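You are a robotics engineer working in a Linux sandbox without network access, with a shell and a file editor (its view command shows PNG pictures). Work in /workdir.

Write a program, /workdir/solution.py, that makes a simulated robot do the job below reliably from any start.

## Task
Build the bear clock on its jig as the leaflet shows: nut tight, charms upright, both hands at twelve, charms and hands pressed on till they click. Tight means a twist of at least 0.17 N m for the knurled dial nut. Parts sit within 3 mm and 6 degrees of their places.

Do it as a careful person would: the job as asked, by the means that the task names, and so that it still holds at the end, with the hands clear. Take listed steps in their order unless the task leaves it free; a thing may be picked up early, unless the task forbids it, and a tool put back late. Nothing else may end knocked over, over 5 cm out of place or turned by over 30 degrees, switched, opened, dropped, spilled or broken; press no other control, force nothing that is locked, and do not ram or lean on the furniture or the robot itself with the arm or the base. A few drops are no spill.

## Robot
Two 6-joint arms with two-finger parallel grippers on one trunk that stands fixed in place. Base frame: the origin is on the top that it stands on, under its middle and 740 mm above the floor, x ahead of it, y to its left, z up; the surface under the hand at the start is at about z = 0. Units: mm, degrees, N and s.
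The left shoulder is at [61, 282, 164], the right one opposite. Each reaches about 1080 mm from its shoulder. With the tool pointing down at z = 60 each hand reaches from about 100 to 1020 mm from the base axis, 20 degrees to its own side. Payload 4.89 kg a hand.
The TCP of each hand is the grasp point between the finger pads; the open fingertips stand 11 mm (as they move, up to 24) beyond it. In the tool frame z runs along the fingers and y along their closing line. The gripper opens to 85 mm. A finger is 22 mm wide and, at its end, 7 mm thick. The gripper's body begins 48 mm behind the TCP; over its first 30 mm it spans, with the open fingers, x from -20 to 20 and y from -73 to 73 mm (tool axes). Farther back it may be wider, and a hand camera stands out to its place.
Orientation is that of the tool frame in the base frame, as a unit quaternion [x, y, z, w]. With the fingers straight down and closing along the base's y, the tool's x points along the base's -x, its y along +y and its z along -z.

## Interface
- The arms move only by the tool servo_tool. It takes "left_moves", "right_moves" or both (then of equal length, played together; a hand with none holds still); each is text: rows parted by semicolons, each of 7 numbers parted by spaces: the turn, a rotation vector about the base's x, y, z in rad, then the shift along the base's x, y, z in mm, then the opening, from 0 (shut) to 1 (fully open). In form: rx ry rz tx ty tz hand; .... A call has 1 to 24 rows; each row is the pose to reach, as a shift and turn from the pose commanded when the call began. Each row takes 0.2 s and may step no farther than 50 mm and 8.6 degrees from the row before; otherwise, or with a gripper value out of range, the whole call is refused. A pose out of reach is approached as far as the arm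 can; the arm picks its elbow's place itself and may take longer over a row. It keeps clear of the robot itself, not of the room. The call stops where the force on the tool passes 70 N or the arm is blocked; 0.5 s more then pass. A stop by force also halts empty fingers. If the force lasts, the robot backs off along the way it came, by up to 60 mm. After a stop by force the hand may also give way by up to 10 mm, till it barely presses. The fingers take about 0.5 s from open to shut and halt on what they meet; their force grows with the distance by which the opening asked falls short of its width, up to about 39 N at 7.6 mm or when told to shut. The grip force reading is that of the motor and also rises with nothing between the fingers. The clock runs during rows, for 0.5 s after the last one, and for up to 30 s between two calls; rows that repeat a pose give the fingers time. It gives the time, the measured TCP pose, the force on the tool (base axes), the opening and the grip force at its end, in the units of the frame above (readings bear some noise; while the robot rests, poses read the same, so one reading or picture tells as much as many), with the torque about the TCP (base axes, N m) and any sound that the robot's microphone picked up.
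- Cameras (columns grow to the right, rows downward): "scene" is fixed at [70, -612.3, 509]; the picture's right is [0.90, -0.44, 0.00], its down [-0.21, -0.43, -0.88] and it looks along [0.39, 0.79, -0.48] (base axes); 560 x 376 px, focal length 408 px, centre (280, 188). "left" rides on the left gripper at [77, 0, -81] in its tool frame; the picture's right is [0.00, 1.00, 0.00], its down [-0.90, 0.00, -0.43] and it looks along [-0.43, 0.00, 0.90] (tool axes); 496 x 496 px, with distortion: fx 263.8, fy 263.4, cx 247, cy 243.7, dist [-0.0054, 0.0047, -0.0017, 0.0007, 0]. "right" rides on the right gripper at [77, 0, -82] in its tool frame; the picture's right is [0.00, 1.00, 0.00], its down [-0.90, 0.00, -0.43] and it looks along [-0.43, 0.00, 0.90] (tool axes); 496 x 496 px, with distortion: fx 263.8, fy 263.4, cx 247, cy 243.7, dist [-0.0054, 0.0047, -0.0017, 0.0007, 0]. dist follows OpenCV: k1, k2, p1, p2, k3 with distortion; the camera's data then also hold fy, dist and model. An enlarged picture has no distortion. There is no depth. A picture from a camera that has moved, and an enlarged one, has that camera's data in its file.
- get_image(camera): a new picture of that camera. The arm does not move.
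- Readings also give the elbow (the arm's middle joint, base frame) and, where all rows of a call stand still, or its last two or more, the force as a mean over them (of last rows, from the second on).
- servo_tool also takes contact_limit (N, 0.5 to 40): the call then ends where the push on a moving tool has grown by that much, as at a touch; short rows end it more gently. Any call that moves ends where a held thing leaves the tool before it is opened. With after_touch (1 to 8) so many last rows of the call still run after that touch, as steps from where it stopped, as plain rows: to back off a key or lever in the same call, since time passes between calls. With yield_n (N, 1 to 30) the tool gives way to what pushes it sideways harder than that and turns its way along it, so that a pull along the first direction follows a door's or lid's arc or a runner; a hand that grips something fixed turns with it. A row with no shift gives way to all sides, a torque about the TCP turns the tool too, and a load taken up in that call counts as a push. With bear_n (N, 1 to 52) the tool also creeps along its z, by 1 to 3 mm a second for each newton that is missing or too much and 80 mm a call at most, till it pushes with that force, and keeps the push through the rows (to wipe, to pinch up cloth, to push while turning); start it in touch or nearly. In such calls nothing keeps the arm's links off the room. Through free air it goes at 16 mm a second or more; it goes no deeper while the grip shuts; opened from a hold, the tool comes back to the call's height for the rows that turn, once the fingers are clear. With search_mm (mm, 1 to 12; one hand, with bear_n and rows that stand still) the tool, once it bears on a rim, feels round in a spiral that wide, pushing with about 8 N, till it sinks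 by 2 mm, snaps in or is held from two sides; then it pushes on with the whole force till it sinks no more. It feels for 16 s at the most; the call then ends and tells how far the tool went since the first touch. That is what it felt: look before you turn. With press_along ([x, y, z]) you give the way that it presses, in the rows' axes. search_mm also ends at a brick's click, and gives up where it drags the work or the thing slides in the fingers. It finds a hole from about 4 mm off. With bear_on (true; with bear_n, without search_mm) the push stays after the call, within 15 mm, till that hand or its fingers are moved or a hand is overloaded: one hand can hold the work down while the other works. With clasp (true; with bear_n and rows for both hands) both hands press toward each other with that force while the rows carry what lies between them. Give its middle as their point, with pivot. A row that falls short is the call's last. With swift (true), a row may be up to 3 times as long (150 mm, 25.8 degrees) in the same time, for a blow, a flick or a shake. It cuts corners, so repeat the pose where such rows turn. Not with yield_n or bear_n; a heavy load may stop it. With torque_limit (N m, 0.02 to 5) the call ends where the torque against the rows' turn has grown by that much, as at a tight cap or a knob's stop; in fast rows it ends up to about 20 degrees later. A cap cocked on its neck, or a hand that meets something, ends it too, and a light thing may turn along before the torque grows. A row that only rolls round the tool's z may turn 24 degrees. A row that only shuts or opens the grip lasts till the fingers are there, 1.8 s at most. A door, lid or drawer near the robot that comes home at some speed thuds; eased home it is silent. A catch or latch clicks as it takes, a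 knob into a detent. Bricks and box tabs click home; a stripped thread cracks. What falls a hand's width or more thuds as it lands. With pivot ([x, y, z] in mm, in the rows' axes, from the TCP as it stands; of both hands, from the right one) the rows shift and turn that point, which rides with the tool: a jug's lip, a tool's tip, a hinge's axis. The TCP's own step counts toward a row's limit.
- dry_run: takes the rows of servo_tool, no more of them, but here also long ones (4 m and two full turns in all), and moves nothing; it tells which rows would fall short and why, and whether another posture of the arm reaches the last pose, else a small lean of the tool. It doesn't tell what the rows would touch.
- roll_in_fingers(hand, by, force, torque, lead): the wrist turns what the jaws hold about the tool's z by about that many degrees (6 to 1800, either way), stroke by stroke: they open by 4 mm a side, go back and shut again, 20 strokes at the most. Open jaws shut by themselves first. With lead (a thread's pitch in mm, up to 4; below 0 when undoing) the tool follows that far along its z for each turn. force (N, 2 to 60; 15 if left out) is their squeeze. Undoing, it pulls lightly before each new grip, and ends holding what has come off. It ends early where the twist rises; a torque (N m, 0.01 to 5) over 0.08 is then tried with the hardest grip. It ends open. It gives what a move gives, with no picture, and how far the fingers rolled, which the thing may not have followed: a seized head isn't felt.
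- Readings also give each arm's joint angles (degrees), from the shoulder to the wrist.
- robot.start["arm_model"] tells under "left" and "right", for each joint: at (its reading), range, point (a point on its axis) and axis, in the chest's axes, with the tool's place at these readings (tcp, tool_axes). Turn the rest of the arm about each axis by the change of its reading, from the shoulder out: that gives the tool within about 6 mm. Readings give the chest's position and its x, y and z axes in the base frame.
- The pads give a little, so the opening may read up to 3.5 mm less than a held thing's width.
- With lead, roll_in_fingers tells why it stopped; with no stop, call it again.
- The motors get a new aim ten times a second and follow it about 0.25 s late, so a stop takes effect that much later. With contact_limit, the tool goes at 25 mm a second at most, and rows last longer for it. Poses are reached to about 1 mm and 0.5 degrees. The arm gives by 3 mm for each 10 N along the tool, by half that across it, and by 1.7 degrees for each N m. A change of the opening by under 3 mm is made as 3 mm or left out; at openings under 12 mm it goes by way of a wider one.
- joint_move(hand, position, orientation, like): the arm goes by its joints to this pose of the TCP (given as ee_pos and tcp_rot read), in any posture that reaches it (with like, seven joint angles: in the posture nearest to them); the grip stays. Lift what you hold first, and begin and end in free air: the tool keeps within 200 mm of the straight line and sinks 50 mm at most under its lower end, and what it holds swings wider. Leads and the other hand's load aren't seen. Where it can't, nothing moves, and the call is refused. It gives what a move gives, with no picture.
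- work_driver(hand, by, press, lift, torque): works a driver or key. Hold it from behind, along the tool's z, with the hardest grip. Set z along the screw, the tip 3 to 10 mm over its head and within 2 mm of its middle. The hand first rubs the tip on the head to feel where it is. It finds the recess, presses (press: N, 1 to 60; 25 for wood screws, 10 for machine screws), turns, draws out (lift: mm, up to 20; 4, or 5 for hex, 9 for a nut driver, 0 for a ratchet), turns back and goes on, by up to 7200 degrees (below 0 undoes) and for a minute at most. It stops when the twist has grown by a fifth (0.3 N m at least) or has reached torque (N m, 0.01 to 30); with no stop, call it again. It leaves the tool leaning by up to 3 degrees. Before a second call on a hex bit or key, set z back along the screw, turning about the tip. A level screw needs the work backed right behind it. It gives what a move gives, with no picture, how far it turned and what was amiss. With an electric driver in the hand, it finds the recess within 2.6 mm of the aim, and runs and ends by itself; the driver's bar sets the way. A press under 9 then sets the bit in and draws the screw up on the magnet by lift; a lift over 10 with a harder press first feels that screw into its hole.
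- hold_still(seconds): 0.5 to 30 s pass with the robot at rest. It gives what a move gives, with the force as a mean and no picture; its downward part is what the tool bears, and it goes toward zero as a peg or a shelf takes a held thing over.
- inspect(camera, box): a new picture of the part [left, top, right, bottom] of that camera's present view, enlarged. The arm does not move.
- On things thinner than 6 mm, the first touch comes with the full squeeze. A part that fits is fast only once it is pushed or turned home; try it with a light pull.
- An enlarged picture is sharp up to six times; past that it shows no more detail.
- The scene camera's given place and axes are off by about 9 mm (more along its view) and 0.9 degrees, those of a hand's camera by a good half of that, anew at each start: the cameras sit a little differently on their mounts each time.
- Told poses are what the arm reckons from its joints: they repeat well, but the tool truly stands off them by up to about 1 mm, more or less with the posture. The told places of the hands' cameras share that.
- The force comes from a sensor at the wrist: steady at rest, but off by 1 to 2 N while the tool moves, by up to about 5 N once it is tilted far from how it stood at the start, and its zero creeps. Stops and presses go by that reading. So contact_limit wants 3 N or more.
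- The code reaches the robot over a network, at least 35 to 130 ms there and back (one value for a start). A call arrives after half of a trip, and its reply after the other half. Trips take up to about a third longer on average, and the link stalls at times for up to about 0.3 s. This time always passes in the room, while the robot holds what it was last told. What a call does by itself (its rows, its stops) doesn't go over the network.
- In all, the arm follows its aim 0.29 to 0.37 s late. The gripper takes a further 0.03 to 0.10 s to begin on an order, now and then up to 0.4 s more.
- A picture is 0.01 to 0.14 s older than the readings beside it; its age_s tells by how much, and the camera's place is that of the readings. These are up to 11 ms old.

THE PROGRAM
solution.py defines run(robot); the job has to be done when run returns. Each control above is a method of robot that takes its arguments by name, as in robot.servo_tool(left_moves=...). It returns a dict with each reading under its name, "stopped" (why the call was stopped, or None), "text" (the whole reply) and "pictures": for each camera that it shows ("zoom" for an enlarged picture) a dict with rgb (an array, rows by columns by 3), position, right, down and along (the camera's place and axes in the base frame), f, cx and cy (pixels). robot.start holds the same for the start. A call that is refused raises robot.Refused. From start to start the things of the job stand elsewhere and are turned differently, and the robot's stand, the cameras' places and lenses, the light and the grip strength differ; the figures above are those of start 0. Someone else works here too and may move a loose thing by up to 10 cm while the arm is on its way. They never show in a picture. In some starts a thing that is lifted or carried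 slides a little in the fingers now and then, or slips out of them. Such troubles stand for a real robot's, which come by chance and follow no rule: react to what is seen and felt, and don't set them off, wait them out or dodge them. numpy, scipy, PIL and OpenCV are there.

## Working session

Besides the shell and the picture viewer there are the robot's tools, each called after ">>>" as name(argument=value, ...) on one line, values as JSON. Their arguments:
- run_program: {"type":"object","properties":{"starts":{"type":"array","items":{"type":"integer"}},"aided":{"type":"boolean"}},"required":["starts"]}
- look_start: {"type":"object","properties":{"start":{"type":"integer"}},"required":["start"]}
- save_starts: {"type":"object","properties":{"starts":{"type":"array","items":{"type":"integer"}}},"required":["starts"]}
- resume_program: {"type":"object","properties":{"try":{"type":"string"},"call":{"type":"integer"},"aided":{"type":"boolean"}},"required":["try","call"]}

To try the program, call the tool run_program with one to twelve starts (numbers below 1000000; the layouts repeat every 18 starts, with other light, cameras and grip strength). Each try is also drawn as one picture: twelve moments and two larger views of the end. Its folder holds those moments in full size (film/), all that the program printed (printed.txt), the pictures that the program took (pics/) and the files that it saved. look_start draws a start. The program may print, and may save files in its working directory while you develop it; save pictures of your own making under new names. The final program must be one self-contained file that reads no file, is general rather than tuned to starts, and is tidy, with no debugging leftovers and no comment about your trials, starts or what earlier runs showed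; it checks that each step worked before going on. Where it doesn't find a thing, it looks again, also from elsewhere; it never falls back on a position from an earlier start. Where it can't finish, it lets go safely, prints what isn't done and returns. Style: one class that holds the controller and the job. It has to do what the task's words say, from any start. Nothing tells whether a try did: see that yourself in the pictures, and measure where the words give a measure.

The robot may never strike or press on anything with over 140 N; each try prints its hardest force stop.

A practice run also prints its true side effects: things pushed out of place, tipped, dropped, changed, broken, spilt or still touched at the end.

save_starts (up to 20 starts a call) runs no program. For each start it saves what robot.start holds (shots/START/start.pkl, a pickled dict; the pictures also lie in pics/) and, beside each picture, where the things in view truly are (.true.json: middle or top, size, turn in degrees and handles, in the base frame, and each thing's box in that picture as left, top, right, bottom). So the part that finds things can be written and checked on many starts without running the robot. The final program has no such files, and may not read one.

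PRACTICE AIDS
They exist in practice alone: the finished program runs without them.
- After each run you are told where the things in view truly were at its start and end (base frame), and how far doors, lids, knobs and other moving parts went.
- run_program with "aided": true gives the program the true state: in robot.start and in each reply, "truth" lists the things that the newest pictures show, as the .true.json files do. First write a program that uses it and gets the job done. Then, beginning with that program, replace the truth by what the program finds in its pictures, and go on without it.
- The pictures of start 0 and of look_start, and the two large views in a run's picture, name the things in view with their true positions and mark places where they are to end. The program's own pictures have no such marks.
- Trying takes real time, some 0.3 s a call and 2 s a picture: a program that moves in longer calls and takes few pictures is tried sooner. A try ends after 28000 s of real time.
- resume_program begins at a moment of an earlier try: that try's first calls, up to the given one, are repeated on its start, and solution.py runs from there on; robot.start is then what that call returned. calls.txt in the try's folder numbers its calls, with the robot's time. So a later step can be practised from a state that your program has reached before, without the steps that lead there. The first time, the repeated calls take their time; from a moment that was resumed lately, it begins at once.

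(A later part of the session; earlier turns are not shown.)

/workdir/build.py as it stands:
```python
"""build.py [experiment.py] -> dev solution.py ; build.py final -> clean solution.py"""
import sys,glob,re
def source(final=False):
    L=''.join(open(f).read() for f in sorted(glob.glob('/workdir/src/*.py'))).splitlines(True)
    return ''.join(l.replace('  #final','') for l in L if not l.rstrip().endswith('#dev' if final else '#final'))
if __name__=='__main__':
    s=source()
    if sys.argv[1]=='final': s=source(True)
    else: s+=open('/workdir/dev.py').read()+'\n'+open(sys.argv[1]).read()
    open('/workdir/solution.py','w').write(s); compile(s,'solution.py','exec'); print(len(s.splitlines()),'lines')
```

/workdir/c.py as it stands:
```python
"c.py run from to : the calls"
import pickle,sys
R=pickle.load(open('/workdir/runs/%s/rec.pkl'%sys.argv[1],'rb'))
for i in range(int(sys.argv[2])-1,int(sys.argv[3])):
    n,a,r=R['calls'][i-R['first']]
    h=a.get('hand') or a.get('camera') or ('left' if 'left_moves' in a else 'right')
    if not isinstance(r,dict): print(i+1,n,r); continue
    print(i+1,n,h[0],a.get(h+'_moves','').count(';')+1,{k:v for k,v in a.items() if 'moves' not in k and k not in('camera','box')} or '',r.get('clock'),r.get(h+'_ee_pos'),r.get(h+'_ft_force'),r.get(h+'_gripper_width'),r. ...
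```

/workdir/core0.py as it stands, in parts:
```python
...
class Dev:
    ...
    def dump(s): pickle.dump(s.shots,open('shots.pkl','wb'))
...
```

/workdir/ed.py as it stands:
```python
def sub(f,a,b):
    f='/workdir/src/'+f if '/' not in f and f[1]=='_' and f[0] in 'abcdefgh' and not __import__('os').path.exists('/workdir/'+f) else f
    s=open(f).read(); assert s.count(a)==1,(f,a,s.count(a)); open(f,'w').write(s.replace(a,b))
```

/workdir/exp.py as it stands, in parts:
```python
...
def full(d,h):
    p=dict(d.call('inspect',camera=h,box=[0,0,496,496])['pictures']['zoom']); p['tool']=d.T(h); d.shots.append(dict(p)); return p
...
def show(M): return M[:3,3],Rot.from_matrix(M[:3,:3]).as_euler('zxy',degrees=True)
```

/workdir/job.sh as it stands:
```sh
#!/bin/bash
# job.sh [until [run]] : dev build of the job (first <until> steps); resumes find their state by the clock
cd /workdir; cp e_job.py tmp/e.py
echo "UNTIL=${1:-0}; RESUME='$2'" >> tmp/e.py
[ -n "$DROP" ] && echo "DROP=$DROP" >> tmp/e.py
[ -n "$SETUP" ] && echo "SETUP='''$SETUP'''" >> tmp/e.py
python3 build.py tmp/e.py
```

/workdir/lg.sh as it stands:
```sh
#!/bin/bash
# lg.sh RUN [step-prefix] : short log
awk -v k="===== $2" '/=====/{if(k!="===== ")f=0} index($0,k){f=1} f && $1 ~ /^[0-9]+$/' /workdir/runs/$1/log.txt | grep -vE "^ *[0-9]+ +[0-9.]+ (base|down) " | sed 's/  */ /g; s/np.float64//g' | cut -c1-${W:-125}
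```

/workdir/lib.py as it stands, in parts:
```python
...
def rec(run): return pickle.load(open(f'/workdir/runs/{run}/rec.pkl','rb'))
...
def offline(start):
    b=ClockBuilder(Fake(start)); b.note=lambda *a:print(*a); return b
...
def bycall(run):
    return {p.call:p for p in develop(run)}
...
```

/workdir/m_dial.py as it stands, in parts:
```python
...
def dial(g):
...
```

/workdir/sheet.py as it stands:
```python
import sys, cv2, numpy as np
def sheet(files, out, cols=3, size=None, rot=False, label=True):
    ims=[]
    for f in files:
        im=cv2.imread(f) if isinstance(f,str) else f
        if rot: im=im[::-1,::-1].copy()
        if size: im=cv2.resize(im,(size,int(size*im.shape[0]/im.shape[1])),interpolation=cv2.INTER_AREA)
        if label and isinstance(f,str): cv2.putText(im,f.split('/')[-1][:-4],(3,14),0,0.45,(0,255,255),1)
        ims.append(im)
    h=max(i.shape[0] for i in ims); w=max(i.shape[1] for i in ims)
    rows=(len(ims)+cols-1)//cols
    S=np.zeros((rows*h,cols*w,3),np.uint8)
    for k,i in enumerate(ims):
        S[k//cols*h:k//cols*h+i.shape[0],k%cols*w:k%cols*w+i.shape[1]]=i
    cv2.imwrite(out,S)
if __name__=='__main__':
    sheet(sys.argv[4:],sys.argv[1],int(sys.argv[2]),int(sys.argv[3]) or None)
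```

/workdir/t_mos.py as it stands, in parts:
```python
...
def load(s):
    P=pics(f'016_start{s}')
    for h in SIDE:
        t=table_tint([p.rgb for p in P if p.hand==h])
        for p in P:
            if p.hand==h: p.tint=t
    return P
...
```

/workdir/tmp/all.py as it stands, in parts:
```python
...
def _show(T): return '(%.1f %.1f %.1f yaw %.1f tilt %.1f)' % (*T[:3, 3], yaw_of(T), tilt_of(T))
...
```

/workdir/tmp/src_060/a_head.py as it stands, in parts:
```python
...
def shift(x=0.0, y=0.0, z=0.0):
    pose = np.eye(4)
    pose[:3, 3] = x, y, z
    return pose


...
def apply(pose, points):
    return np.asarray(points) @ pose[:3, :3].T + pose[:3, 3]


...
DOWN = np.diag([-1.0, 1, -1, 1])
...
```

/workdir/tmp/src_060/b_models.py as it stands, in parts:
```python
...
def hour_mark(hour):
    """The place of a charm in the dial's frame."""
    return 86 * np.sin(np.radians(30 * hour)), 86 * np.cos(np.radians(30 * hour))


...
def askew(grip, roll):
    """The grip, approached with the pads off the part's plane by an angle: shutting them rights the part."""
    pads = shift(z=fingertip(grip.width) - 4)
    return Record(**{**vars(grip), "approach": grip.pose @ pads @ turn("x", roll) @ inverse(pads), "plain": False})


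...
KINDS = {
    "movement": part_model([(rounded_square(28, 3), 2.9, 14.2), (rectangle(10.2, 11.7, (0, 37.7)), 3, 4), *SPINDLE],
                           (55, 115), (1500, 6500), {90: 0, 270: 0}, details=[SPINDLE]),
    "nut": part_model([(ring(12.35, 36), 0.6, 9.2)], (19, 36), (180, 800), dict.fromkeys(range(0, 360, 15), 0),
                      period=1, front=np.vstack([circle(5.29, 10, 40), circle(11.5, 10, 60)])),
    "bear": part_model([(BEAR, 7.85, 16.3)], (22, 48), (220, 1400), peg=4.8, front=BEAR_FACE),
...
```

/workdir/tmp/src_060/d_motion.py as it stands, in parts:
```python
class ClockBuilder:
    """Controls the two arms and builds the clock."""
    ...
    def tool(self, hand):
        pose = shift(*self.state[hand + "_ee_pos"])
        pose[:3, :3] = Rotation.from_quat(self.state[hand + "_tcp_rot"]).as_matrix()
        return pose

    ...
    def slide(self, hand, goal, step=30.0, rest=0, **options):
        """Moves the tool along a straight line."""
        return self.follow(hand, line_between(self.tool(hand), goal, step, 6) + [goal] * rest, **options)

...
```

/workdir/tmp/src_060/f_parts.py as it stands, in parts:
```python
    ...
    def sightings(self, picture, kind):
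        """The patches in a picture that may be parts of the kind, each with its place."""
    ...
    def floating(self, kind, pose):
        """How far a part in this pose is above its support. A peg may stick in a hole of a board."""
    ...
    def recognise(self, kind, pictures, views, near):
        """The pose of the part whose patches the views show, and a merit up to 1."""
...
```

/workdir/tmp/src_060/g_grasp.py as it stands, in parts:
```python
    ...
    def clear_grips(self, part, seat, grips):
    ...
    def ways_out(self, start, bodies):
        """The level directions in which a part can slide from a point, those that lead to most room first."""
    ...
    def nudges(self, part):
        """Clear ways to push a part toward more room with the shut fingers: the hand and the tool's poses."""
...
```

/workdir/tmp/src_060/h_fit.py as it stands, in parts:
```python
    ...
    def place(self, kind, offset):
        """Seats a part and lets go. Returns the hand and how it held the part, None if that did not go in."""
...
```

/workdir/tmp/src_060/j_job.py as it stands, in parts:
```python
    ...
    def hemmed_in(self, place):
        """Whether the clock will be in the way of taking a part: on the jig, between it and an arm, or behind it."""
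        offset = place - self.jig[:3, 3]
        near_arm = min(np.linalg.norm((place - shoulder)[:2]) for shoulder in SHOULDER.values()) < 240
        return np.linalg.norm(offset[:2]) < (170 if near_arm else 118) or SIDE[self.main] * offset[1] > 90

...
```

View /workdir/runs/061_start197/film.png

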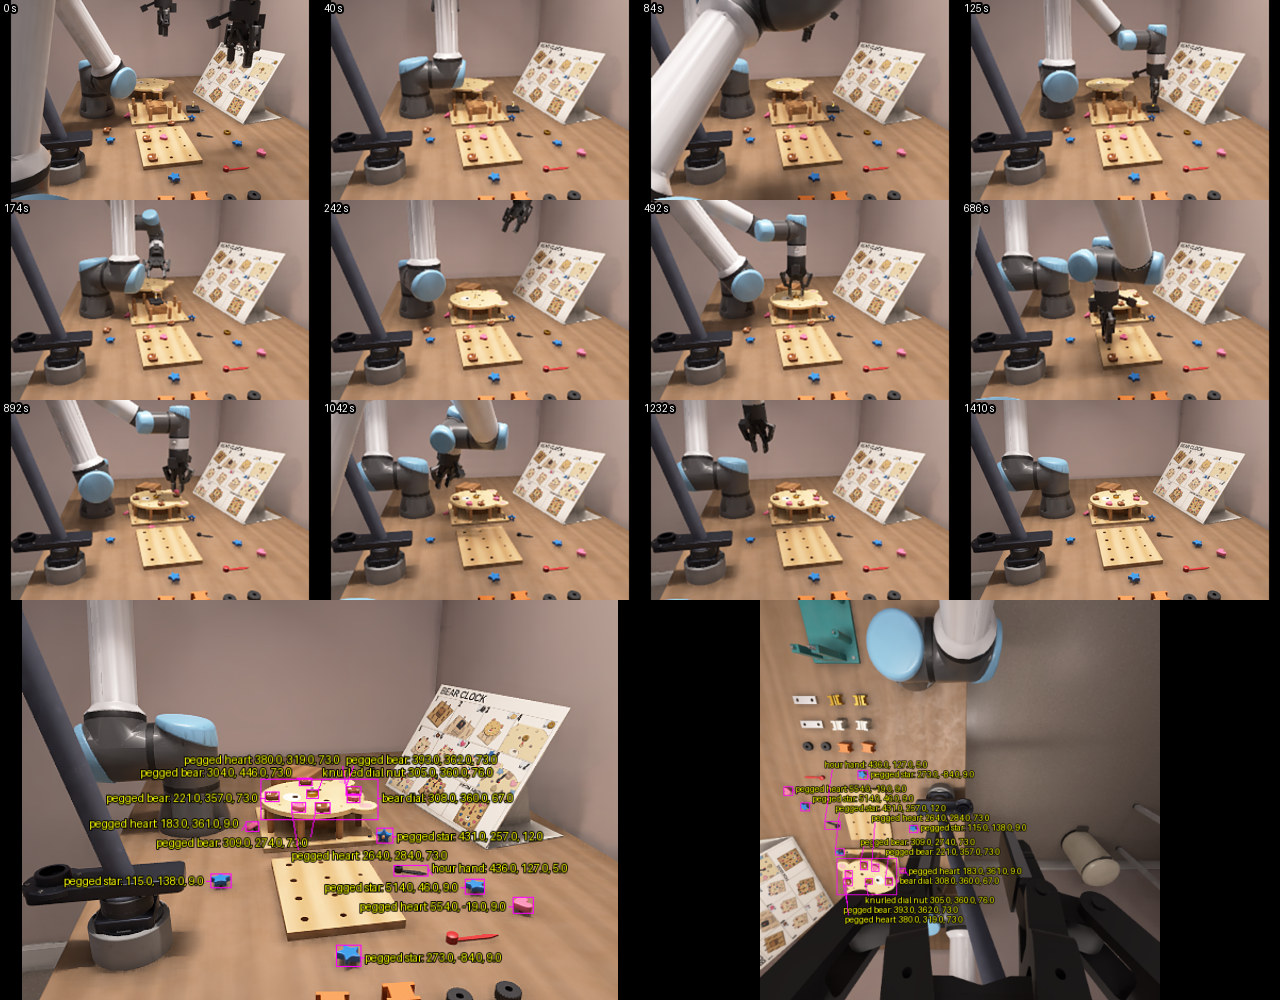

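```bash
cd /workdir && sed -n 1,60p lib.py | cut -c1-220; python3 - <<'EOF'
from lib import *
import glob,pickle
for run,n in (('061_start197',55),('061_start197',100),('061_start197',156)):
    S=pickle.load(open(f'runs/{run}/state_{n}.pkl','rb'))
    print(n)
    for k,H in S['hints'].items(): print('  ',k,[(*h.place.round().astype(int).tolist(),h.votes) for h in H])
EOF
```

```text
"offline access: from lib import * gives the program's names and loaders"
import sys,pickle,glob,json,time,os
sys.path.insert(0,'/workdir')
import build
exec(compile(build.source()+open('/workdir/dev.py').read(),'/workdir/tmp/all.py','exec'))
open('/workdir/tmp/all.py','w').write(build.source()+open('/workdir/dev.py').read())
from sheet import sheet
from scipy.optimize import least_squares
show=_show
def rec(run): return pickle.load(open(f'/workdir/runs/{run}/rec.pkl','rb'))
def pics(run,R=None):
    R=R or rec(run); out=[]
    for p in R['pics']:
        p=Record(**p); p.rgb=cv2.imdecode(R['calls'][p.call-1-R['first']][2]['pictures']['zoom']['rgb'],1); out.append(p)
    return out
def bgr(p): return p.rgb[...,::-1].copy()
class Fake:
    class Refused(Exception): pass
    def __init__(s,start): s.start=start; s.n=0
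def offline(start):
    b=ClockBuilder(Fake(start)); b.note=lambda *a:print(*a); return b
def truth(s):
    T={}
    for f in glob.glob(f'/workdir/shots/{s%18}/pics/*.true.json'):
        for t in json.load(open(f))['things']: T[(t['name'],tuple(t['centre']))]=t
    return list(T.values())
def develop(run,tints=None):
    R=rec(run); P=pics(run,R)
    tints={h:table_tint([R['start']['pictures'][h]['rgb']]+[p.rgb for p in P if p.hand==h][:8]) for h in SIDE}
    for p in P:
        if not hasattr(p,'joints'): p.joints={p.hand:joints_for(p.hand,p.tool)[0],OTHER[p.hand]:PARKED}
        p.colours=colours(p.rgb,getattr(p,'tint',tints[p.hand])); p.smooth=cv2.GaussianBlur(p.rgb.astype(np.float32),(0,0),0.8); p.robot=robot_mask(p); p.fields={}
    return P
def overlay(p,pts,im=None,col=(0,255,0)):
    im=bgr(p) if im is None else im
    for u in project(p,pts):
        if abs(u).max()<3000: cv2.circle(im,(int(round(u[0])),int(round(u[1]))),1,col,-1)
    return im
def bycall(run):
    return {p.call:p for p in develop(run)}
def drawfit(p,kind,T,im=None,col=(0,255,0)):
    m=KINDS[kind]; return overlay(p,apply(T,np.vstack([contour_edges(p,s,T)[:,:3] for s in [m]+m.details]+[m.front[:,:3]])),im,col)
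def dev1(p):
    p.colours=colours(p.rgb,p.tint); p.smooth=cv2.GaussianBlur(p.rgb.astype(np.float32),(0,0),0.8); p.robot=robot_mask(p); p.fields={}; return p
55
   movement [(481, 354, 10, 2)]
   nut [(523, 133, 10, 1)]
   bear [(340, 225, 10, 2), (236, 0, 26, 1), (308, -177, 10, 2), (231, 111, 26, 2), (237, -177, 10, 1), (101, 213, 10, 2)]
   heart [(259, 203, 10, 3), (556, -22, 10, 2), (292, 116, 26, 4), (434, -69, 10, 1), (181, 336, 10, 1)]
   star [(430, 256, 10, 3), (513, 40, 10, 2), (271, -88, 10, 2), (113, 140, 12, 2)]
   hour hand [(436, 129, 10, 4), (400, -253, 10, 1), (448, 364, 10, 1)]
   minute hand [(450, -66, 10, 1)]
100
   nut [(523, 133, 10, 1)]
   bear [(340, 225, 10, 2), (236, 0, 26, 1), (308, -177, 10, 2), (231, 111, 26, 2), (237, -177, 10, 1), (101, 213, 10, 2)]
   heart [(259, 203, 10, 3), (556, -22, 10, 2), (292, 116, 26, 4), (434, -69, 10, 1), (181, 336, 10, 1)]
   star [(430, 256, 10, 3), (513, 40, 10, 2), (271, -88, 10, 2), (113, 140, 12, 2)]
   hour hand [(436, 129, 10, 4), (400, -253, 10, 1), (448, 364, 10, 1)]
   minute hand [(450, -66, 10, 1)]
156
   nut [(523, 133, 10, 1)]
   bear [(340, 225, 10, 2), (236, 0, 26, 1), (308, -177, 10, 2), (231, 111, 26, 2), (237, -177, 10, 1), (101, 213, 10, 2)]
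   heart [(259, 203, 10, 3), (556, -22, 10, 2), (292, 116, 26, 4), (434, -69, 10, 1), (181, 336, 10, 1)]
   star [(430, 256, 10, 3), (513, 40, 10, 2), (271, -88, 10, 2), (113, 140, 12, 2)]
   hour hand [(436, 129, 10, 4), (400, -253, 10, 1), (448, 364, 10, 1)]
   minute hand [(450, -66, 10, 1)]
```

```bash
cd /workdir && cat > t_corner.py <<'EOF'
from lib import *
def at(run,n):
    R=rec(run); b=offline(R['start']); vars(b).update(pickle.load(open(f'runs/{run}/state_{n}.pkl','rb'))); return b,R
if __name__=='__main__':
  b,R=at('061_start197',509)
  b.note=lambda *a:None
  import re
  # poses from the log
  L=[l for l in open('runs/061_start197/log.txt') if 'NO GRIP' in l][:2]; print(L)
  P=bycall('061_start197')
  for calls,place in (((402,405),[181.45,335.78,11]),((512,515,518),[180.97,362.25,11.8])):
    pics_=[P[c] for c in P if calls[0]-1<=c<=calls[-1]]
    views=[]
    for p in pics_:
        s=sorted(b.sightings(p,'heart'),key=lambda x:np.linalg.norm(x.place-place))
        if s: views.append((p,s[0].outline))
    pose,m=b.recognise('heart',pics_,views,np.array(place)); pose=shift(z=-b.floating('heart',pose))@pose
    print(len(pics_),m,pose[:3,3].round(1),pose[:3,2].round(2))
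    part=Record(kind='heart',pose=pose,pictures=pics_,relayed=False); seat=b.dial@shift(*hour_mark(7),-7.5)
    grips=[g for g in KINDS['heart'].grips if (pose@g.pose)[2,2]<-0.3]
    allg=[g for g in KINDS['heart'].grips if g.plain]
    for roll in (14,26,38,50):
        t=time.time()
        rolled=[askew(g,s*roll) for g in allg for s in (1,-1)]; rolled=[g for g in rolled if (pose@g.approach)[2,2]<-0.15]
        c=list(b.clear_grips(part,seat,rolled))
        print(roll,len(rolled),len(c),[(h,(pose@g.approach)[:3,2].round(2).tolist(),g.pitch) for h,g,_ in c[:3]],'%.1fs'%(time.time()-t))
    pickle.dump(pose,open('tmp/pose%d.pkl'%calls[0],'wb'))
EOF
python3 t_corner.py
```

```text
[' 405  810.4 NO GRIP heart (189.4 333.4 1.8 yaw 32.4 tilt 30.1)\n', ' 518 1015.5 NO GRIP heart (186.0 357.3 2.3 yaw 44.0 tilt 37.1)\n']
2 0.7015503875968992 [189.4 333.4   1.9] [-0.5  -0.01  0.87]
14 5814 0 [] 1.7s
26 5724 0 [] 1.6s
38 5562 0 [] 1.4s
50 5196 0 [] 1.4s
3 0.6878306878306878 [186.  357.3   2.3] [-0.44  0.41  0.8 ]
14 5742 0 [] 1.9s
26 5676 0 [] 2.0s
38 5490 0 [] 1.5s
50 5028 0 [] 1.5s
```

```bash
cd /workdir && cat > t_votes.py <<'EOF'
# which true parts in the hemmed-in zone had how many votes when the dial step began; how many false single hints lie there
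from lib import *
NM={'pegged bear':'bear','pegged heart':'heart','pegged star':'star','knurled dial nut':'nut','hour hand':'hour hand','minute hand':'minute hand'}
import collections
tot=collections.Counter()
for d in sorted(glob.glob('runs/0[456]*_start*')):
    run=d[5:]; s=int(run.split('start')[1]); fs=sorted(glob.glob(d+'/state_*.pkl'),key=lambda f:int(f.split('_')[-1][:-4]))
    if len(fs)<3 or int(fs[0].split('_')[-1][:-4])>90: continue
    S=pickle.load(open(fs[1],'rb'))
    if S.get('jig') is None: continue
    b=Record(**S); hem=lambda p:ClockBuilder.hemmed_in(b,np.array(p))
    T={}
    for f in glob.glob('shots/*/pics/*.true.json'):
        if int(f.split('/')[1])%18==s%18:
            for t in json.load(open(f))['things']:
                if t['name'] in NM: T[(NM[t['name']],round(t['centre'][0]/6),round(t['centre'][1]/6))]=np.array(t['centre'])
    o=''
    for (k,*_),c in T.items():
        if hem(c):
            v=sum(h.votes for h in S['hints'].get(k,[]) if np.linalg.norm((h.place-c)[:2])<25); tot[min(v,2)]+=1
            if v<2: o+=' %s(%d,%d)v%d'%(k,*c[:2],v)
    false=[(k,h) for k,H in S['hints'].items() for h in H if k!='movement' and hem(h.place) and not any(kk==k and np.linalg.norm((h.place-c)[:2])<25 for (kk,*_),c in T.items())]
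    tot['runs']+=1; tot['false1']+=sum(h.votes==1 for k,h in false); tot['false2']+=sum(h.votes>1 for k,h in false)
    if o: print(run,s%18,o)
print(tot)
EOF
python3 t_votes.py
```

```text
061_start197 17  heart(185,334)v1
Counter({'runs': 89, 2: 33, 'false1': 3, 1: 1, 'false2': 0})
```

```bash
cd /workdir && grep -n "def nudges" -A34 src/g_grasp.py | cut -c1-200; grep -n "def make_room" -A10 src/j_job.py; grep -n "def mount_dial" -A12 src/i_dial.py; cat e_job.py
```

```text
188:    def nudges(self, part):
189-        """Clear ways to push a part toward more room with the shut fingers: the hand and the tool's poses."""
190-        hull, middle = apply(part.pose, KINDS[part.kind].hull), apply(part.pose, KINDS[part.kind].middle) * [1, 1, 0]
191-        bodies, spheres, bottom, top = self.round_part(part), gripper_spheres(0), hull[:, 2].min(), hull[:, 2].max()
192-        tools = np.array([turn("z", bearing) @ turn("y", lean) @ turn("z", spin) @ DOWN @ shift(z=-fingertip(0))
193-                          for lean, bearing, spin in product(range(8, 70, 12), range(0, 360, 20), range(0, 360, 45))])
194-        centres = apply_each(tools, spheres[:, :3])
195-        for way, height in product(self.ways_out(middle + [0, 0, bottom + 3], bodies), (bottom + 3, top - 7)):
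196-            lift = height - centres[:, spheres[:, 3] == 0, 2].min(1)
197-            low = centres[..., 2] - spheres[:, 3] + lift[:, None] < top
198-            back = np.where(low, centres @ way + spheres[:, 3], -np.inf).max(1) - ((hull - middle) @ way).min() + 2
199-            starts = tools.copy()
200-            starts[:, :3, 3] += middle + np.outer(lift, [0, 0, 1]) - np.outer(back, way)
201-            strokes = np.stack([starts @ shift(z=-STANDOFF), starts, shift(*way * NUDGE) @ starts], 1)
202-            clear = np.min([self.gripper_gaps(strokes[:, index], 0, bodies) for index in range(3)], 0) > 0.9
203-            for stroke, hand in product(strokes[clear][np.argsort(back[clear])], self.calibrated):
204-                if self.reachable(hand, stroke, 0, bodies):
205-                    yield hand, stroke
206-                    break
207-
208-    def nudge(self, part):
209-        """Pushes a part that no grip reaches out of its corner."""
210-        for _, (hand, (standoff, start, end)) in zip(range(6), self.nudges(part)):
211-            self.note("NUDGE", hand, _show(start @ DOWN), (end - start)[:3, 3])  #dev
212-            self.set_opening(hand, 2)
213-            if self.travel(hand, standoff) and self.attainable(hand, [start, between(start, end, 0.5)]):
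214-                if not self.slide(hand, start, step=4, rest=1, contact_limit=5):
215-                    self.slide(hand, end, step=4, contact_limit=6)
216-                self.slide(hand, self.tool(hand) @ shift(z=-STANDOFF), step=15)
217-                self.set_opening(hand, 25)
218-                return
219-
220-    def measure_held(self, hand, kind, held):
221-        """How a part sits in the fingers, starting from how it is thought to; None if it cannot be told."""
222-        model = KINDS[kind]
10:    def make_room(self):
11-        """Moves parts to free spots while they can still be reached."""
12-        for kind in ("nut", *CLICKING) * 2:
13-            for hint in [hint for hint in self.hints[kind] if 1 < hint.votes and self.hemmed_in(hint.place)]:
14-                part = self.identify(kind, hint)
15-                self.note("MAKE ROOM", kind, hint.place, part is not None)  #dev
16-                hand, grip, _ = self.take(part, self.jig @ shift(z=DIAL_TOP)) if part else (None, None, None)
17-                if hand:
18-                    self.put_aside(hand, kind, inverse(grip.pose), self.jig)
19-
20-    def mount_movement(self):
154:    def mount_dial(self):
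155-        self.make_room()
156-        origin, seat = self.dial[:3, 3], self.sight_spindle()
157-        for _ in range(9):
158-            self.relocate_dial()
159-            distance, angle = apart(self.dial, seat)
160-            if distance < 3 and angle < 4:
161-                self.dial = planar(*self.dial[:2, 3], DIAL_TOP, yaw_of(self.dial))
162-                self.gather_hints(self.look_round(self.main, [*origin[:2], 20], 420, 520, (25, 25)))
163-                return self.make_room()
164-            for goal, grip, hand in self.dial_grips(seat):
165-                self.set_opening(hand, grip.opening)
166-                tool = self.dial @ grip.pose
def experiment(r):
    import glob
    now=r.start
    if now['clock']>0:
        for f in sorted(glob.glob('/workdir/runs/*/log.txt'),reverse=True):
            hit=[l.split() for l in open(f) if '=====' in l and abs(float(l.split()[1])-now['clock'])<0.3]
            d=_os.path.dirname(f)
            if hit and (not RESUME or RESUME in d):
                st=_pk.load(open('%s/state_%s.pkl'%(d,hit[0][0]),'rb'))
                if np.abs(st.pop('where')-now[st['active']+'_ee_pos']).max()>1: continue
                r.start=dict(now,pictures=_pk.load(open(d+'/rec.pkl','rb'))['start']['pictures']); b=ClockBuilder(r)
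                vars(b).update(st); b.bench=_pk.load(open(d+'/bench.pkl','rb')); r.n=r.first=int(hit[0][0]); print('from',d,hit[0]); break
        else:
            d='/workdir/runs/'+RESUME; hit=[l.split() for l in open(d+'/log.txt') if '=====' in l and float(l.split()[1])<now['clock']][-1]
            st=_pk.load(open('%s/state_%s.pkl'%(d,hit[0]),'rb')); st.pop('where')
            r.start=dict(now,pictures=_pk.load(open(d+'/rec.pkl','rb'))['start']['pictures']); b=ClockBuilder(r)
            vars(b).update(st); b.bench=_pk.load(open(d+'/bench.pkl','rb')); b.opening={h:min(85.,now[h+'_gripper_width']) for h in SIDE}; print('mid-step from',d,hit)
            b.active=min(SIDE,key=lambda h:-np.abs(b.joints(h)-PARKED).max()); b.hints[' '.join(hit[3:]).split(' at')[0]]=[Record(place=b.jig[:3,3]+[0,0,85],votes=1)]
        b.at_rest=False; b.room['mast']=MAST
        if 'clicks' not in st: b.clicks=sum(k in CLICKING for k,_ in b.mounted)
        exec(SETUP)
        if FLIP: b.nut_face=np.array([0,0,-1.])
        b.overviews={h:[np.full((64,64,3),np.exp([4.8+b.tint[h][0],4.8,4.8-b.tint[h][1]])-4,np.float32).repeat(40,0).repeat(40,1)] if h in b.tint else b.overviews[h] for h in SIDE}
    else: b=ClockBuilder(r); b.tag='survey'
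    if UNTIL:
        every=list(b.steps()); b.steps=lambda: every[:UNTIL]
    if DROP: hook(b)
    b.build()
    print('done',len(b.done),'clock',b.state['clock'])
def hook(b):
    "practice only: lets go of a carried part at a random moment, to exercise the recovery"
    import random,collections
    rnd=random.Random(int(np.asarray(b.robot.start['pictures']['left']['rgb'],int).sum())); orig=b.follow; n=collections.Counter()
    def follow(hand,poses,**o):
        kind=b.tag.split(' at')[0]
        chance=b.holding(hand) and len(poses)>5 and not o and not n[b.tag]; n['c'+kind]+=chance
        if chance and rnd.random()<DROP.get(kind,DROP.get('*',0))*(n['cdial']**2 if kind=='dial' else 1):
            n[b.tag]+=1; orig(hand,poses[:rnd.randrange(len(poses)//2 if n['cdial']==1 and kind=='dial' else 2,len(poses))]); b.note('TEST DROP',b.tool(hand)[:3,3])
            b.opening[hand]=min(85,b.width(hand)+14); orig(hand,[b.tool(hand)]*3); b.opening[hand]=0; orig(hand,[b.tool(hand)]*3)
            return 'dropped'
        return orig(hand,poses,**o)
    b.follow=follow
SETUP=''; DROP=None; RESUME=None; UNTIL=0; FLIP=0
```

```bash
cd /workdir && python3 - <<'EOF'
from ed import sub
sub('/workdir/src/j_job.py','if 1 < hint.votes and self.hemmed_in(hint.place)]','if self.hemmed_in(hint.place)]')
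sub('/workdir/src/g_grasp.py','''        """Clear ways to push a part toward more room with the shut fingers: the hand and the tool's poses."""
''','''        """Clear ways to move a part toward more room with the shut fingers, pushing it or dragging it by its top.

        Yields the hand, the tool's poses and whether it is a drag.
        """
''')
sub('/workdir/src/g_grasp.py','''        for way, height in product(self.ways_out(middle + [0, 0, bottom + 3], bodies), (bottom + 3, top - 7)):
''','''        for way, height in product(self.ways_out(middle + [0, 0, bottom + 3], bodies), (bottom + 3, top - 7, top)):
''')
sub('/workdir/src/g_grasp.py','''            starts = tools.copy()
''','''            starts, back = tools.copy(), np.full(len(tools), -4.0) if height == top else back
''')
sub('/workdir/src/g_grasp.py','''                    yield hand, stroke
''','''                    yield hand, stroke, height == top
''')
EOF
cat > t_corner2.py <<'EOF'
from t_corner import *
b,R=at('061_start197',509); b.note=lambda *a:None
for f in ('tmp/pose402.pkl','tmp/pose512.pkl'):
    pose=pickle.load(open(f,'rb')); part=Record(kind='heart',pose=pose,pictures=[],relayed=False); t=time.time()
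    print(apply(pose,KINDS['heart'].hull)[:,2].max())
    for _,(h,s,drag) in zip(range(8),b.nudges(part)):
        print(h,drag,show(s[1]@DOWN),s[1][:3,2].round(2),s[1][:3,1].round(2),(s[2]-s[1])[:3,3].round(),'%.1fs'%(time.time()-t))
    print()
EOF
python3 t_corner2.py
```

```text
21.655803946446337
right True (175.1 324.5 48.7 yaw 175.0 tilt 20.0) [ 0.26  0.22 -0.94] [-0.05 -0.97 -0.24] [-25. -43.   0.] 1.2s
right True (174.6 326.6 46.8 yaw 110.0 tilt 20.0) [ 0.32  0.12 -0.94] [-0.88 -0.32 -0.34] [-13. -48.   0.] 2.5s
right True (175.7 326.5 48.7 yaw 155.0 tilt 20.0) [ 0.32  0.12 -0.94] [-0.38 -0.89 -0.24] [  0. -50.   0.] 4.4s
right True (174.3 325.2 48.7 yaw 85.0 tilt 20.0) [ 0.26  0.22 -0.94] [-0.96  0.11 -0.24] [-35. -35.   0.] 5.3s
right True (173.6 326.0 48.7 yaw 85.0 tilt 20.0) [ 0.26  0.22 -0.94] [-0.96  0.11 -0.24] [-43. -25.   0.] 6.2s
right True (173.2 327.0 48.7 yaw 85.0 tilt 20.0) [ 0.26  0.22 -0.94] [-0.96  0.11 -0.24] [-48. -13.   0.] 7.3s
right True (169.6 325.1 46.0 yaw 130.0 tilt 32.0) [ 0.41  0.34 -0.85] [-0.65 -0.55 -0.53] [-50.   0.   0.] 8.5s
left False (186.5 299.3 35.8 yaw -55.0 tilt 68.0) [ 0.16  0.91 -0.37] [0.74 0.14 0.66] [-25.  43.   0.] 9.0s

23.161005055710877
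left True (176.2 338.8 42.8 yaw -10.0 tilt 56.0) [ 0.14  0.82 -0.56] [0.1  0.55 0.83] [-13. -48.   0.] 2.3s
right True (172.3 347.8 47.5 yaw 150.0 tilt 32.0) [ 0.26  0.46 -0.85] [-0.42 -0.73 -0.53] [-25. -43.   0.] 3.7s
right True (171.5 348.4 47.5 yaw 150.0 tilt 32.0) [ 0.26  0.46 -0.85] [-0.42 -0.73 -0.53] [-35. -35.   0.] 4.8s
left True (176.8 336.4 39.1 yaw -10.0 tilt 68.0) [ 0.16  0.91 -0.37] [0.07 0.37 0.93] [  0. -50.   0.] 7.7s
right True (170.8 349.3 47.5 yaw 150.0 tilt 32.0) [ 0.26  0.46 -0.85] [-0.42 -0.73 -0.53] [-43. -25.   0.] 8.9s
```

```bash
cd /workdir && python3 - <<'EOF'
from ed import sub
sub('/workdir/src/g_grasp.py','np.full(len(tools), -4.0) if height','np.full(len(tools), 3.0) if height')
sub('/workdir/src/g_grasp.py','''        """Pushes a part that no grip reaches out of its corner."""
        for _, (hand, (standoff, start, end)) in zip(range(6), self.nudges(part)):
            self.note("NUDGE", hand, _show(start @ DOWN), (end - start)[:3, 3])  #dev
''','''        """Moves a part that no grip reaches out of its corner."""
        for _, (hand, (standoff, start, end), drag) in zip(range(6), self.nudges(part)):
            self.note("NUDGE", hand, drag, _show(start @ DOWN), (end - start)[:3, 3])  #dev
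''')
sub('/workdir/src/g_grasp.py','''                if not self.slide(hand, start, step=4, rest=1, contact_limit=5):
                    self.slide(hand, end, step=4, contact_limit=6)
''','''                blocked = self.slide(hand, start, step=4, rest=1, contact_limit=5)
                if drag and not blocked:
                    self.slide(hand, shift(z=-16) @ start, step=1, contact_limit=4)
                    self.note("touched", self.tool(hand)[:3, 3] - start[:3, 3], self.state[hand + "_ft_force"])  #dev
                    end = shift(*(end - start)[:3, 3]) @ self.tool(hand)
                    self.slide(hand, end, step=3, bear_n=4, press_along=[0, 0, -1])
                    self.note("dragged", self.tool(hand)[:3, 3] - start[:3, 3], self.state[hand + "_ft_force"])  #dev
                elif not blocked:
                    self.slide(hand, end, step=4, contact_limit=6)
''')
sub('/workdir/src/g_grasp.py','(bottom + 3, top - 7, top)):','(bottom + 3, top - 7, top + 2)):')
sub('/workdir/src/g_grasp.py','if height == top else back','if height > top else back')
sub('/workdir/src/g_grasp.py','stroke, height == top','stroke, height > top')
EOF
./job.sh 10 061_start197; grep -n "^509\|^380" runs/061_start197/calls.txt
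```

```text
2289 lines
380:380 764.3 s inspect
509:509 1000.5 s inspect
```

>>> resume_program(try="061_start197", call=509)

```text
start 197: the program ran to its end; ended at 1696 s after 333 calls; force stops 0; side effects: none; picture: runs/062_start197/film.png
truly, at the start (base frame, mm): clock movement middle [480.0, 359.0, 27.0], turned -103.0 degrees; bear dial middle [306.0, 594.0, 65.0], turned -124.0 degrees; knurled dial nut middle [521.0, 132.0, 5.0], turned -49.0 degrees; pegged bear middle [340.0, 228.0, 9.0], turned 57.0 degrees; pegged bear middle [230.0, 113.0, 16.0], turned -85.0 degrees; pegged bear middle [102.0, 213.0, 9.0], turned -107.0 degrees; pegged bear middle [230.0, 1.0, 16.0], turned -84.0 degrees; pegged heart middle [554.0, -19.0, 9.0], turned -100.0 degrees; pegged heart middle [284.0, 113.0, 16.0], turned -84.0 degrees; pegged heart middle [186.0, 334.0, 10.0], turned 36.0 degrees; pegged heart middle [261.0, 204.0, 10.0], turned 75.0 degrees; pegged star middle [273.0, -84.0, 9.0], turned -63.0 degrees; pegged star middle [431.0, 257.0, 12.0], turned -25.0 degrees; pegged star middle [514.0, 46.0, 9.0], turned -9.0 degrees; pegged star middle [115.0, 138.0, 9.0], turned -146.0 degrees; hour hand middle [436.0, 127.0, 5.0], turned -116.0 degrees
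truly, at the end (base frame, mm): clock movement middle [316.0, 360.0, 73.0], turned -89.0 degrees; bear dial middle [308.0, 360.0, 67.0], turned -88.0 degrees; knurled dial nut middle [305.0, 360.0, 76.0], turned -150.0 degrees; pegged bear middle [393.0, 362.0, 73.0], turned -88.0 degrees; pegged bear middle [221.0, 357.0, 73.0], turned -89.0 degrees; pegged bear middle [309.0, 274.0, 73.0], turned -89.0 degrees; pegged bear middle [304.0, 446.0, 73.0], turned -88.0 degrees; pegged heart middle [554.0, -19.0, 9.0], turned -100.0 degrees; pegged heart middle [380.0, 319.0, 73.0], turned -89.0 degrees; pegged heart middle [183.0, 364.0, 9.0], turned 48.0 degrees; pegged heart middle [264.0, 284.0, 73.0], turned -89.0 degrees; pegged star middle [273.0, -84.0, 9.0], turned -63.0 degrees; pegged star middle [431.0, 257.0, 12.0], turned -25.0 degrees; pegged star middle [514.0, 46.0, 9.0], turned -9.0 degrees; pegged star middle [115.0, 138.0, 9.0], turned -146.0 degrees; hour hand middle [436.0, 127.0, 5.0], turned -116.0 degrees
from /workdir/runs/061_start197 ['509', '1000.2', '=====', 'heart', 'at', '7']
Stopped, as the heart cannot be brought to its place. Not done: heart at 7.
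done 9 clock 1696.3
cpu 129 s
```

```bash
cd /workdir; W=190 ./lg.sh 062_start197 | head -40; sed -n '/NUDGE/,/RECOVER/p' runs/062_start197/log.txt | head -20 | cut -c1-200; python3 c.py 062_start197 518 530 | cut -c1-260
```

```text
 509 1000.5 ===== heart at 7
 515 1009.4 examined heart [177.88 359.67 11.82] 2 0.45 ('(185.9 357.0 1.2 yaw 46.8 tilt 36.7)', (-1.0))
 518 1015.9 examined heart [181.13 362.19 11.78] 3 0.7 ('(186.0 357.3 0.9 yaw 45.0 tilt 37.0)', (-1.4))
 518 1015.9 NO GRIP heart (186.0 357.3 2.3 yaw 45.0 tilt 37.0)
 518 1015.9 NUDGE right True (173.9 350.6 51.5 yaw 15.0 tilt 44.0) [-25. -43.3 0. ]
 523 1036.1 touched [-0.52 0.35 -9.52] [-1.5, 2.6, 1.0]
 524 1037.3 dragged [ -2.42 -4.15 -11.12] [-0.9, 3.5, 0.5]
 526 1040.2 RECOVER heart [185.95 357.31 2.29] None
 538 1057.7 examined heart [362.18 308. 92. ] 0 0.0 False
 546 1069.4 examined heart [177.93 362.05 10.31] 2 0.4 ('(186.0 358.9 2.4 yaw 158.7 tilt 43.2)', (-0.9))
 549 1075.3 examined heart [177.22 365.24 11.4 ] 3 0.71 ('(186.1 358.5 1.3 yaw 46.4 tilt 37.7)', (-1.1))
 549 1075.3 NO GRIP heart (186.1 358.5 2.3 yaw 46.4 tilt 37.7)
 549 1075.3 NUDGE right True (173.0 351.9 51.6 yaw 15.0 tilt 44.0) [-12.94 -48.3 0. ]
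 554 1095.2 touched [-0.31 0.19 -8.36] [-0.8, 2.4, 0.4]
 555 1096.3 dragged [-0.31 0.19 -8.36] [-0.9, 1.8, 0.1]
 557 1099.1 RECOVER heart [186.07 358.53 2.32] None
 570 1121.2 examined heart [177.67 361.55 10.73] 2 0.41 ('(186.2 359.4 1.6 yaw 159.3 tilt 43.3)', (-1.7))
 573 1127.5 examined heart [177.45 365.24 11.85] 3 0.77 ('(186.3 358.6 1.1 yaw 46.2 tilt 37.6)', (-1.2))
 573 1127.5 NO GRIP heart (186.3 358.6 2.3 yaw 46.2 tilt 37.6)
 573 1127.5 NUDGE right True (173.2 351.9 51.5 yaw 15.0 tilt 44.0) [-12.94 -48.3 0. ]
 578 1147.9 touched [ 0.4 0.47 -9.25] [-1.4, 2.7, 1.3]
 579 1148.9 dragged [ 0.2 -0.73 -9.85] [-2.0, 2.2, 2.0]
 581 1151.7 RECOVER heart [186.26 358.58 2.32] None
 594 1174.0 examined heart [177.81 361.87 10.77] 2 0.39 ('(184.8 354.4 5.4 yaw -85.7 tilt 46.8)', (2.6))
 597 1180.0 examined heart [177.01 365.35 11.85] 3 0.74 ('(186.2 358.8 0.8 yaw 46.0 tilt 37.3)', (-1.5))
 597 1180.0 NO GRIP heart (186.2 358.8 2.3 yaw 46.0 tilt 37.3)
 597 1180.0 NUDGE right True (173.1 352.2 51.5 yaw 15.0 tilt 44.0) [-12.94 -48.3 0. ]
 602 1200.4 touched [-0.32 -0.06 -9.53] [-1.6, 2.6, 0.6]
 603 1201.4 dragged [-0.42 -0.06 -9.53] [-1.8, 2.6, 0.6]
 605 1204.3 RECOVER heart [186.16 358.85 2.3 ] None
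 617 1222.1 examined heart [362.51 308.01 92. ] 0 0.0 False
 625 1233.8 examined heart [177.66 360.7 11.59] 2 0.4 ('(184.7 356.5 2.2 yaw -72.0 tilt 44.7)', (-0.4))
 628 1240.0 examined heart [177.61 365.59 10.04] 3 0.73 ('(186.1 358.7 0.8 yaw 46.2 tilt 37.5)', (-1.5))
 628 1240.0 NO GRIP heart (186.1 358.7 2.3 yaw 46.2 tilt 37.5)
 628 1240.0 NUDGE right True (173.1 352.1 51.5 yaw 15.0 tilt 44.0) [-12.94 -48.3 0. ]
 633 1259.5 touched [-0.28 0.33 -9.94] [-2.0, 2.5, 1.6]
 634 1260.6 dragged [-0.28 0.33 -9.94] [-2.0, 2.6, 1.6]
 636 1263.4 RECOVER heart [186.13 358.74 2.31] None
 648 1282.3 examined heart [362.13 307.85 92. ] 0 0.0 False
 656 1294.1 examined heart [177.81 361.41 11.25] 2 0.46 ('(185.0 356.3 3.0 yaw -72.3 tilt 46.3)', (0.3))
 518 1015.9 NUDGE right True (173.9 350.6 51.5 yaw 15.0 tilt 44.0) [-25.  -43.3   0. ]
 523 1036.1 touched [-0.52  0.35 -9.52] [-1.5, 2.6, 1.0]
 524 1037.3 dragged [ -2.42  -4.15 -11.12] [-0.9, 3.5, 0.5]
 526 1040.2 RECOVER heart [185.95 357.31   2.29] None
 549 1075.3 NUDGE right True (173.0 351.9 51.6 yaw 15.0 tilt 44.0) [-12.94 -48.3    0.  ]
 554 1095.2 touched [-0.31  0.19 -8.36] [-0.8, 2.4, 0.4]
 555 1096.3 dragged [-0.31  0.19 -8.36] [-0.9, 1.8, 0.1]
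 557 1099.1 RECOVER heart [186.07 358.53   2.32] None
 573 1127.5 NUDGE right True (173.2 351.9 51.5 yaw 15.0 tilt 44.0) [-12.94 -48.3    0.  ]
 578 1147.9 touched [ 0.4   0.47 -9.25] [-1.4, 2.7, 1.3]
 579 1148.9 dragged [ 0.2  -0.73 -9.85] [-2.0, 2.2, 2.0]
 581 1151.7 RECOVER heart [186.26 358.58   2.32] None
 597 1180.0 NUDGE right True (173.1 352.2 51.5 yaw 15.0 tilt 44.0) [-12.94 -48.3    0.  ]
 602 1200.4 touched [-0.32 -0.06 -9.53] [-1.6, 2.6, 0.6]
 603 1201.4 dragged [-0.42 -0.06 -9.53] [-1.8, 2.6, 0.6]
 605 1204.3 RECOVER heart [186.16 358.85   2.3 ] None
 628 1240.0 NUDGE right True (173.1 352.1 51.5 yaw 15.0 tilt 44.0) [-12.94 -48.3    0.  ]
 633 1259.5 touched [-0.28  0.33 -9.94] [-2.0, 2.5, 1.6]
 634 1260.6 dragged [-0.28  0.33 -9.94] [-2.0, 2.6, 1.6]
 636 1263.4 RECOVER heart [186.13 358.74   2.31] None
518 inspect r 1  None None None None  
519 servo_tool r 2  1024.5 [254.2, 395.7, 114.9] [0.4, -0.3, 0.4] 2.4  
520 servo_tool r 16  1029.4 [159.3, 326.1, 80.6] [-0.9, 2.4, -0.4] 2.4  
521 dry_run r 2  None None None None  
522 servo_tool r 12 {'contact_limit': 5} 1032.8 [174.0, 350.9, 51.0] [-1.8, 2.9, -0.3] 2.4  
523 servo_tool r 16 {'contact_limit': 4} 1036.1 [173.4, 350.9, 42.0] [-1.5, 2.6, 1.0] 2.4  stopped in row 13 (right hand): the force on the tool changed by as much as was asked; the
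524 servo_tool r 17 {'bear_n': 4, 'press_along': [0, 0, -1]} 1037.3 [171.5, 346.4, 40.4] [-0.9, 3.5, 0.5] 2.4  
525 servo_tool r 3  1038.8 [157.4, 322.7, 69.3] [-1.0, 2.8, -0.6] 2.4  
526 servo_tool r 2  1040.2 [157.5, 322.7, 69.4] [-1.4, 2.7, -0.6] 25.6  
527 servo_tool r 12  1043.6 [136.6, 287.5, 275.0] [-1.1, 1.4, -0.4] 25.6  
528 hold_still r 1 {'seconds': 0.5} 1044.8 [136.5, 287.6, 274.9] [-1.2, 1.5, -0.4] 25.6  
529 inspect r 1  None None None None  
530 servo_tool r 15  1048.9 [214.2, 344.0, 286.2] [-0.7, -0.6, 1.1] 25.6  
```

```bash
cd /workdir && python3 - <<'EOF'
from lib import *
R=rec('062_start197')
for c in (523,524,555):
    n,a,r=R['calls'][c-1-R['first']][:3]; print(c,n,str(a)[:300]); print(r['text'][:900]); print()
EOF
```

```text
523 servo_tool {'right_moves': '0.00003 0.00016 -0.00008 -0.00481 -0.02167 -0.96751 0.02353;0.00005 0.00031 -0.00015 -0.00962 -0.04334 -1.93502 0.02353;0.00008 0.00047 -0.00023 -0.01443 -0.06501 -2.90252 0.02353;0.00011 0.00062 -0.00030 -0.01924 -0.08669 -3.87003 0.02353;0.00013 0.00078 -0.00038 -0.02405 -0.10836 
clock: 1036.1
left_ee_pos: [-73.9, 254.6, 637.3]
left_tcp_rot: [0.706, 0.708, 0.0, -0.001]
left_ft_force: [-0.1, -0.4, 0.5]
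left_torque: [0.08, -0.01, -0.02]
left_gripper_width: 30.8
left_grip_force: 0.2
left_joint angles: [90.0, -21.9, 0.0, 56.9, 34.8, 90.0, 0.1]
left_elbow: [53.3, 579.2, 558.1]
right_ee_pos: [173.4, 350.9, 42.0]
right_tcp_rot: [-0.118, 0.92, 0.296, 0.23]
right_ft_force: [-1.5, 2.6, 1.0]
right_torque: [-0.34, -0.11, -0.24]
right_gripper_width: 2.4
right_grip_force: 0.0
right_joint angles: [75.1, 45.6, 0.0, 97.5, 186.1, 100.7, 56.2]
right_elbow: [131.1, -125.0, 460.9]
right joints allow a turn about the tool's z of: [40.0, 0.0]
chest position: [-0.1, -0.0, 163.8]
chest axes: [[1.0, 0.0, 0.0], [0.0, 1.0, 0.0], [0.0, 0.0, 1.0]]
stopped in row 13 (right hand): the force on the tool changed by as much as was asked; the commanded pose now lies on the row's line, as far along 

524 servo_tool {'right_moves': '0.00000 0.00000 0.00000 -1.47059 -2.54713 0.00000 0.02353;0.00000 0.00000 0.00000 -2.94118 -5.09427 0.00000 0.02353;0.00000 0.00000 0.00000 -4.41176 -7.64140 0.00000 0.02353;0.00000 0.00000 0.00000 -5.88235 -10.18853 0.00000 0.02353;0.00000 0.00000 0.00000 -7.35294 -12.73567 0.00000
clock: 1037.3
left_ee_pos: [-73.9, 254.6, 637.3]
left_tcp_rot: [0.706, 0.708, 0.0, -0.001]
left_ft_force: [-0.1, -0.5, 0.2]
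left_torque: [0.09, -0.02, -0.02]
left_gripper_width: 30.8
left_grip_force: 0.1
left_joint angles: [90.0, -21.9, 0.0, 56.9, 34.8, 90.0, 0.1]
left_elbow: [53.3, 579.2, 558.1]
right_ee_pos: [171.5, 346.4, 40.4]
right_tcp_rot: [-0.118, 0.92, 0.296, 0.23]
right_ft_force: [-0.9, 3.5, 0.5]
right_torque: [-0.36, -0.07, -0.26]
right_gripper_width: 2.4
right_grip_force: 0.1
right_joint angles: [75.1, 45.4, 0.0, 98.4, 186.7, 100.8, 56.3]
right_elbow: [131.0, -126.0, 461.9]
right hand out of reach, approached as far as the arm can: row 2 (row 2: the arm would meet the robot's body; short by 1.0 mm and 0.0 degrees)
right joints allow a turn about the tool's z of: [40.0, 0.0]
chest position: [-0.1, -0.0, 163.8]
chest axes: [[1.0, 0.0, 0.0], [0.0, 1.0, 0.0], [0.0, 0.0, 1.0]]

555 servo_tool {'right_moves': '0.00000 0.00000 0.00000 -0.76123 -2.84096 0.00000 0.02353;0.00000 0.00000 0.00000 -1.52246 -5.68192 0.00000 0.02353;0.00000 0.00000 0.00000 -2.28370 -8.52287 0.00000 0.02353;0.00000 0.00000 0.00000 -3.04493 -11.36383 0.00000 0.02353;0.00000 0.00000 0.00000 -3.80616 -14.20479 0.00000
clock: 1096.3
left_ee_pos: [-73.9, 254.6, 637.2]
left_tcp_rot: [0.706, 0.708, 0.0, -0.001]
left_ft_force: [-0.1, -0.5, 0.7]
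left_torque: [0.1, -0.01, -0.02]
left_gripper_width: 30.8
left_grip_force: 0.1
left_joint angles: [90.0, -21.9, 0.0, 56.9, 34.8, 90.0, 0.1]
left_elbow: [53.3, 579.2, 558.1]
right_ee_pos: [172.7, 352.1, 43.2]
right_tcp_rot: [-0.121, 0.919, 0.298, 0.229]
right_ft_force: [-0.9, 1.8, 0.1]
right_torque: [-0.19, -0.09, -0.18]
right_gripper_width: 2.9
right_grip_force: 0.0
right_joint angles: [75.1, 45.6, 0.0, 97.5, 186.2, 100.5, 55.9]
right_elbow: [130.9, -125.1, 462.0]
right hand out of reach, approached as far as the arm can: row 1 (row 1: the arm would meet the robot's body; short by 3.0 mm and 0.0 degrees)
right joints allow a turn about the tool's z of: [40.0, 0.0]
chest position: [-0.1, -0.0, 163.8]
chest axes: [[1.0, 0.0, 0.0], [0.0, 1.0, 0.0], [0.0, 0.0, 1.0]]
```

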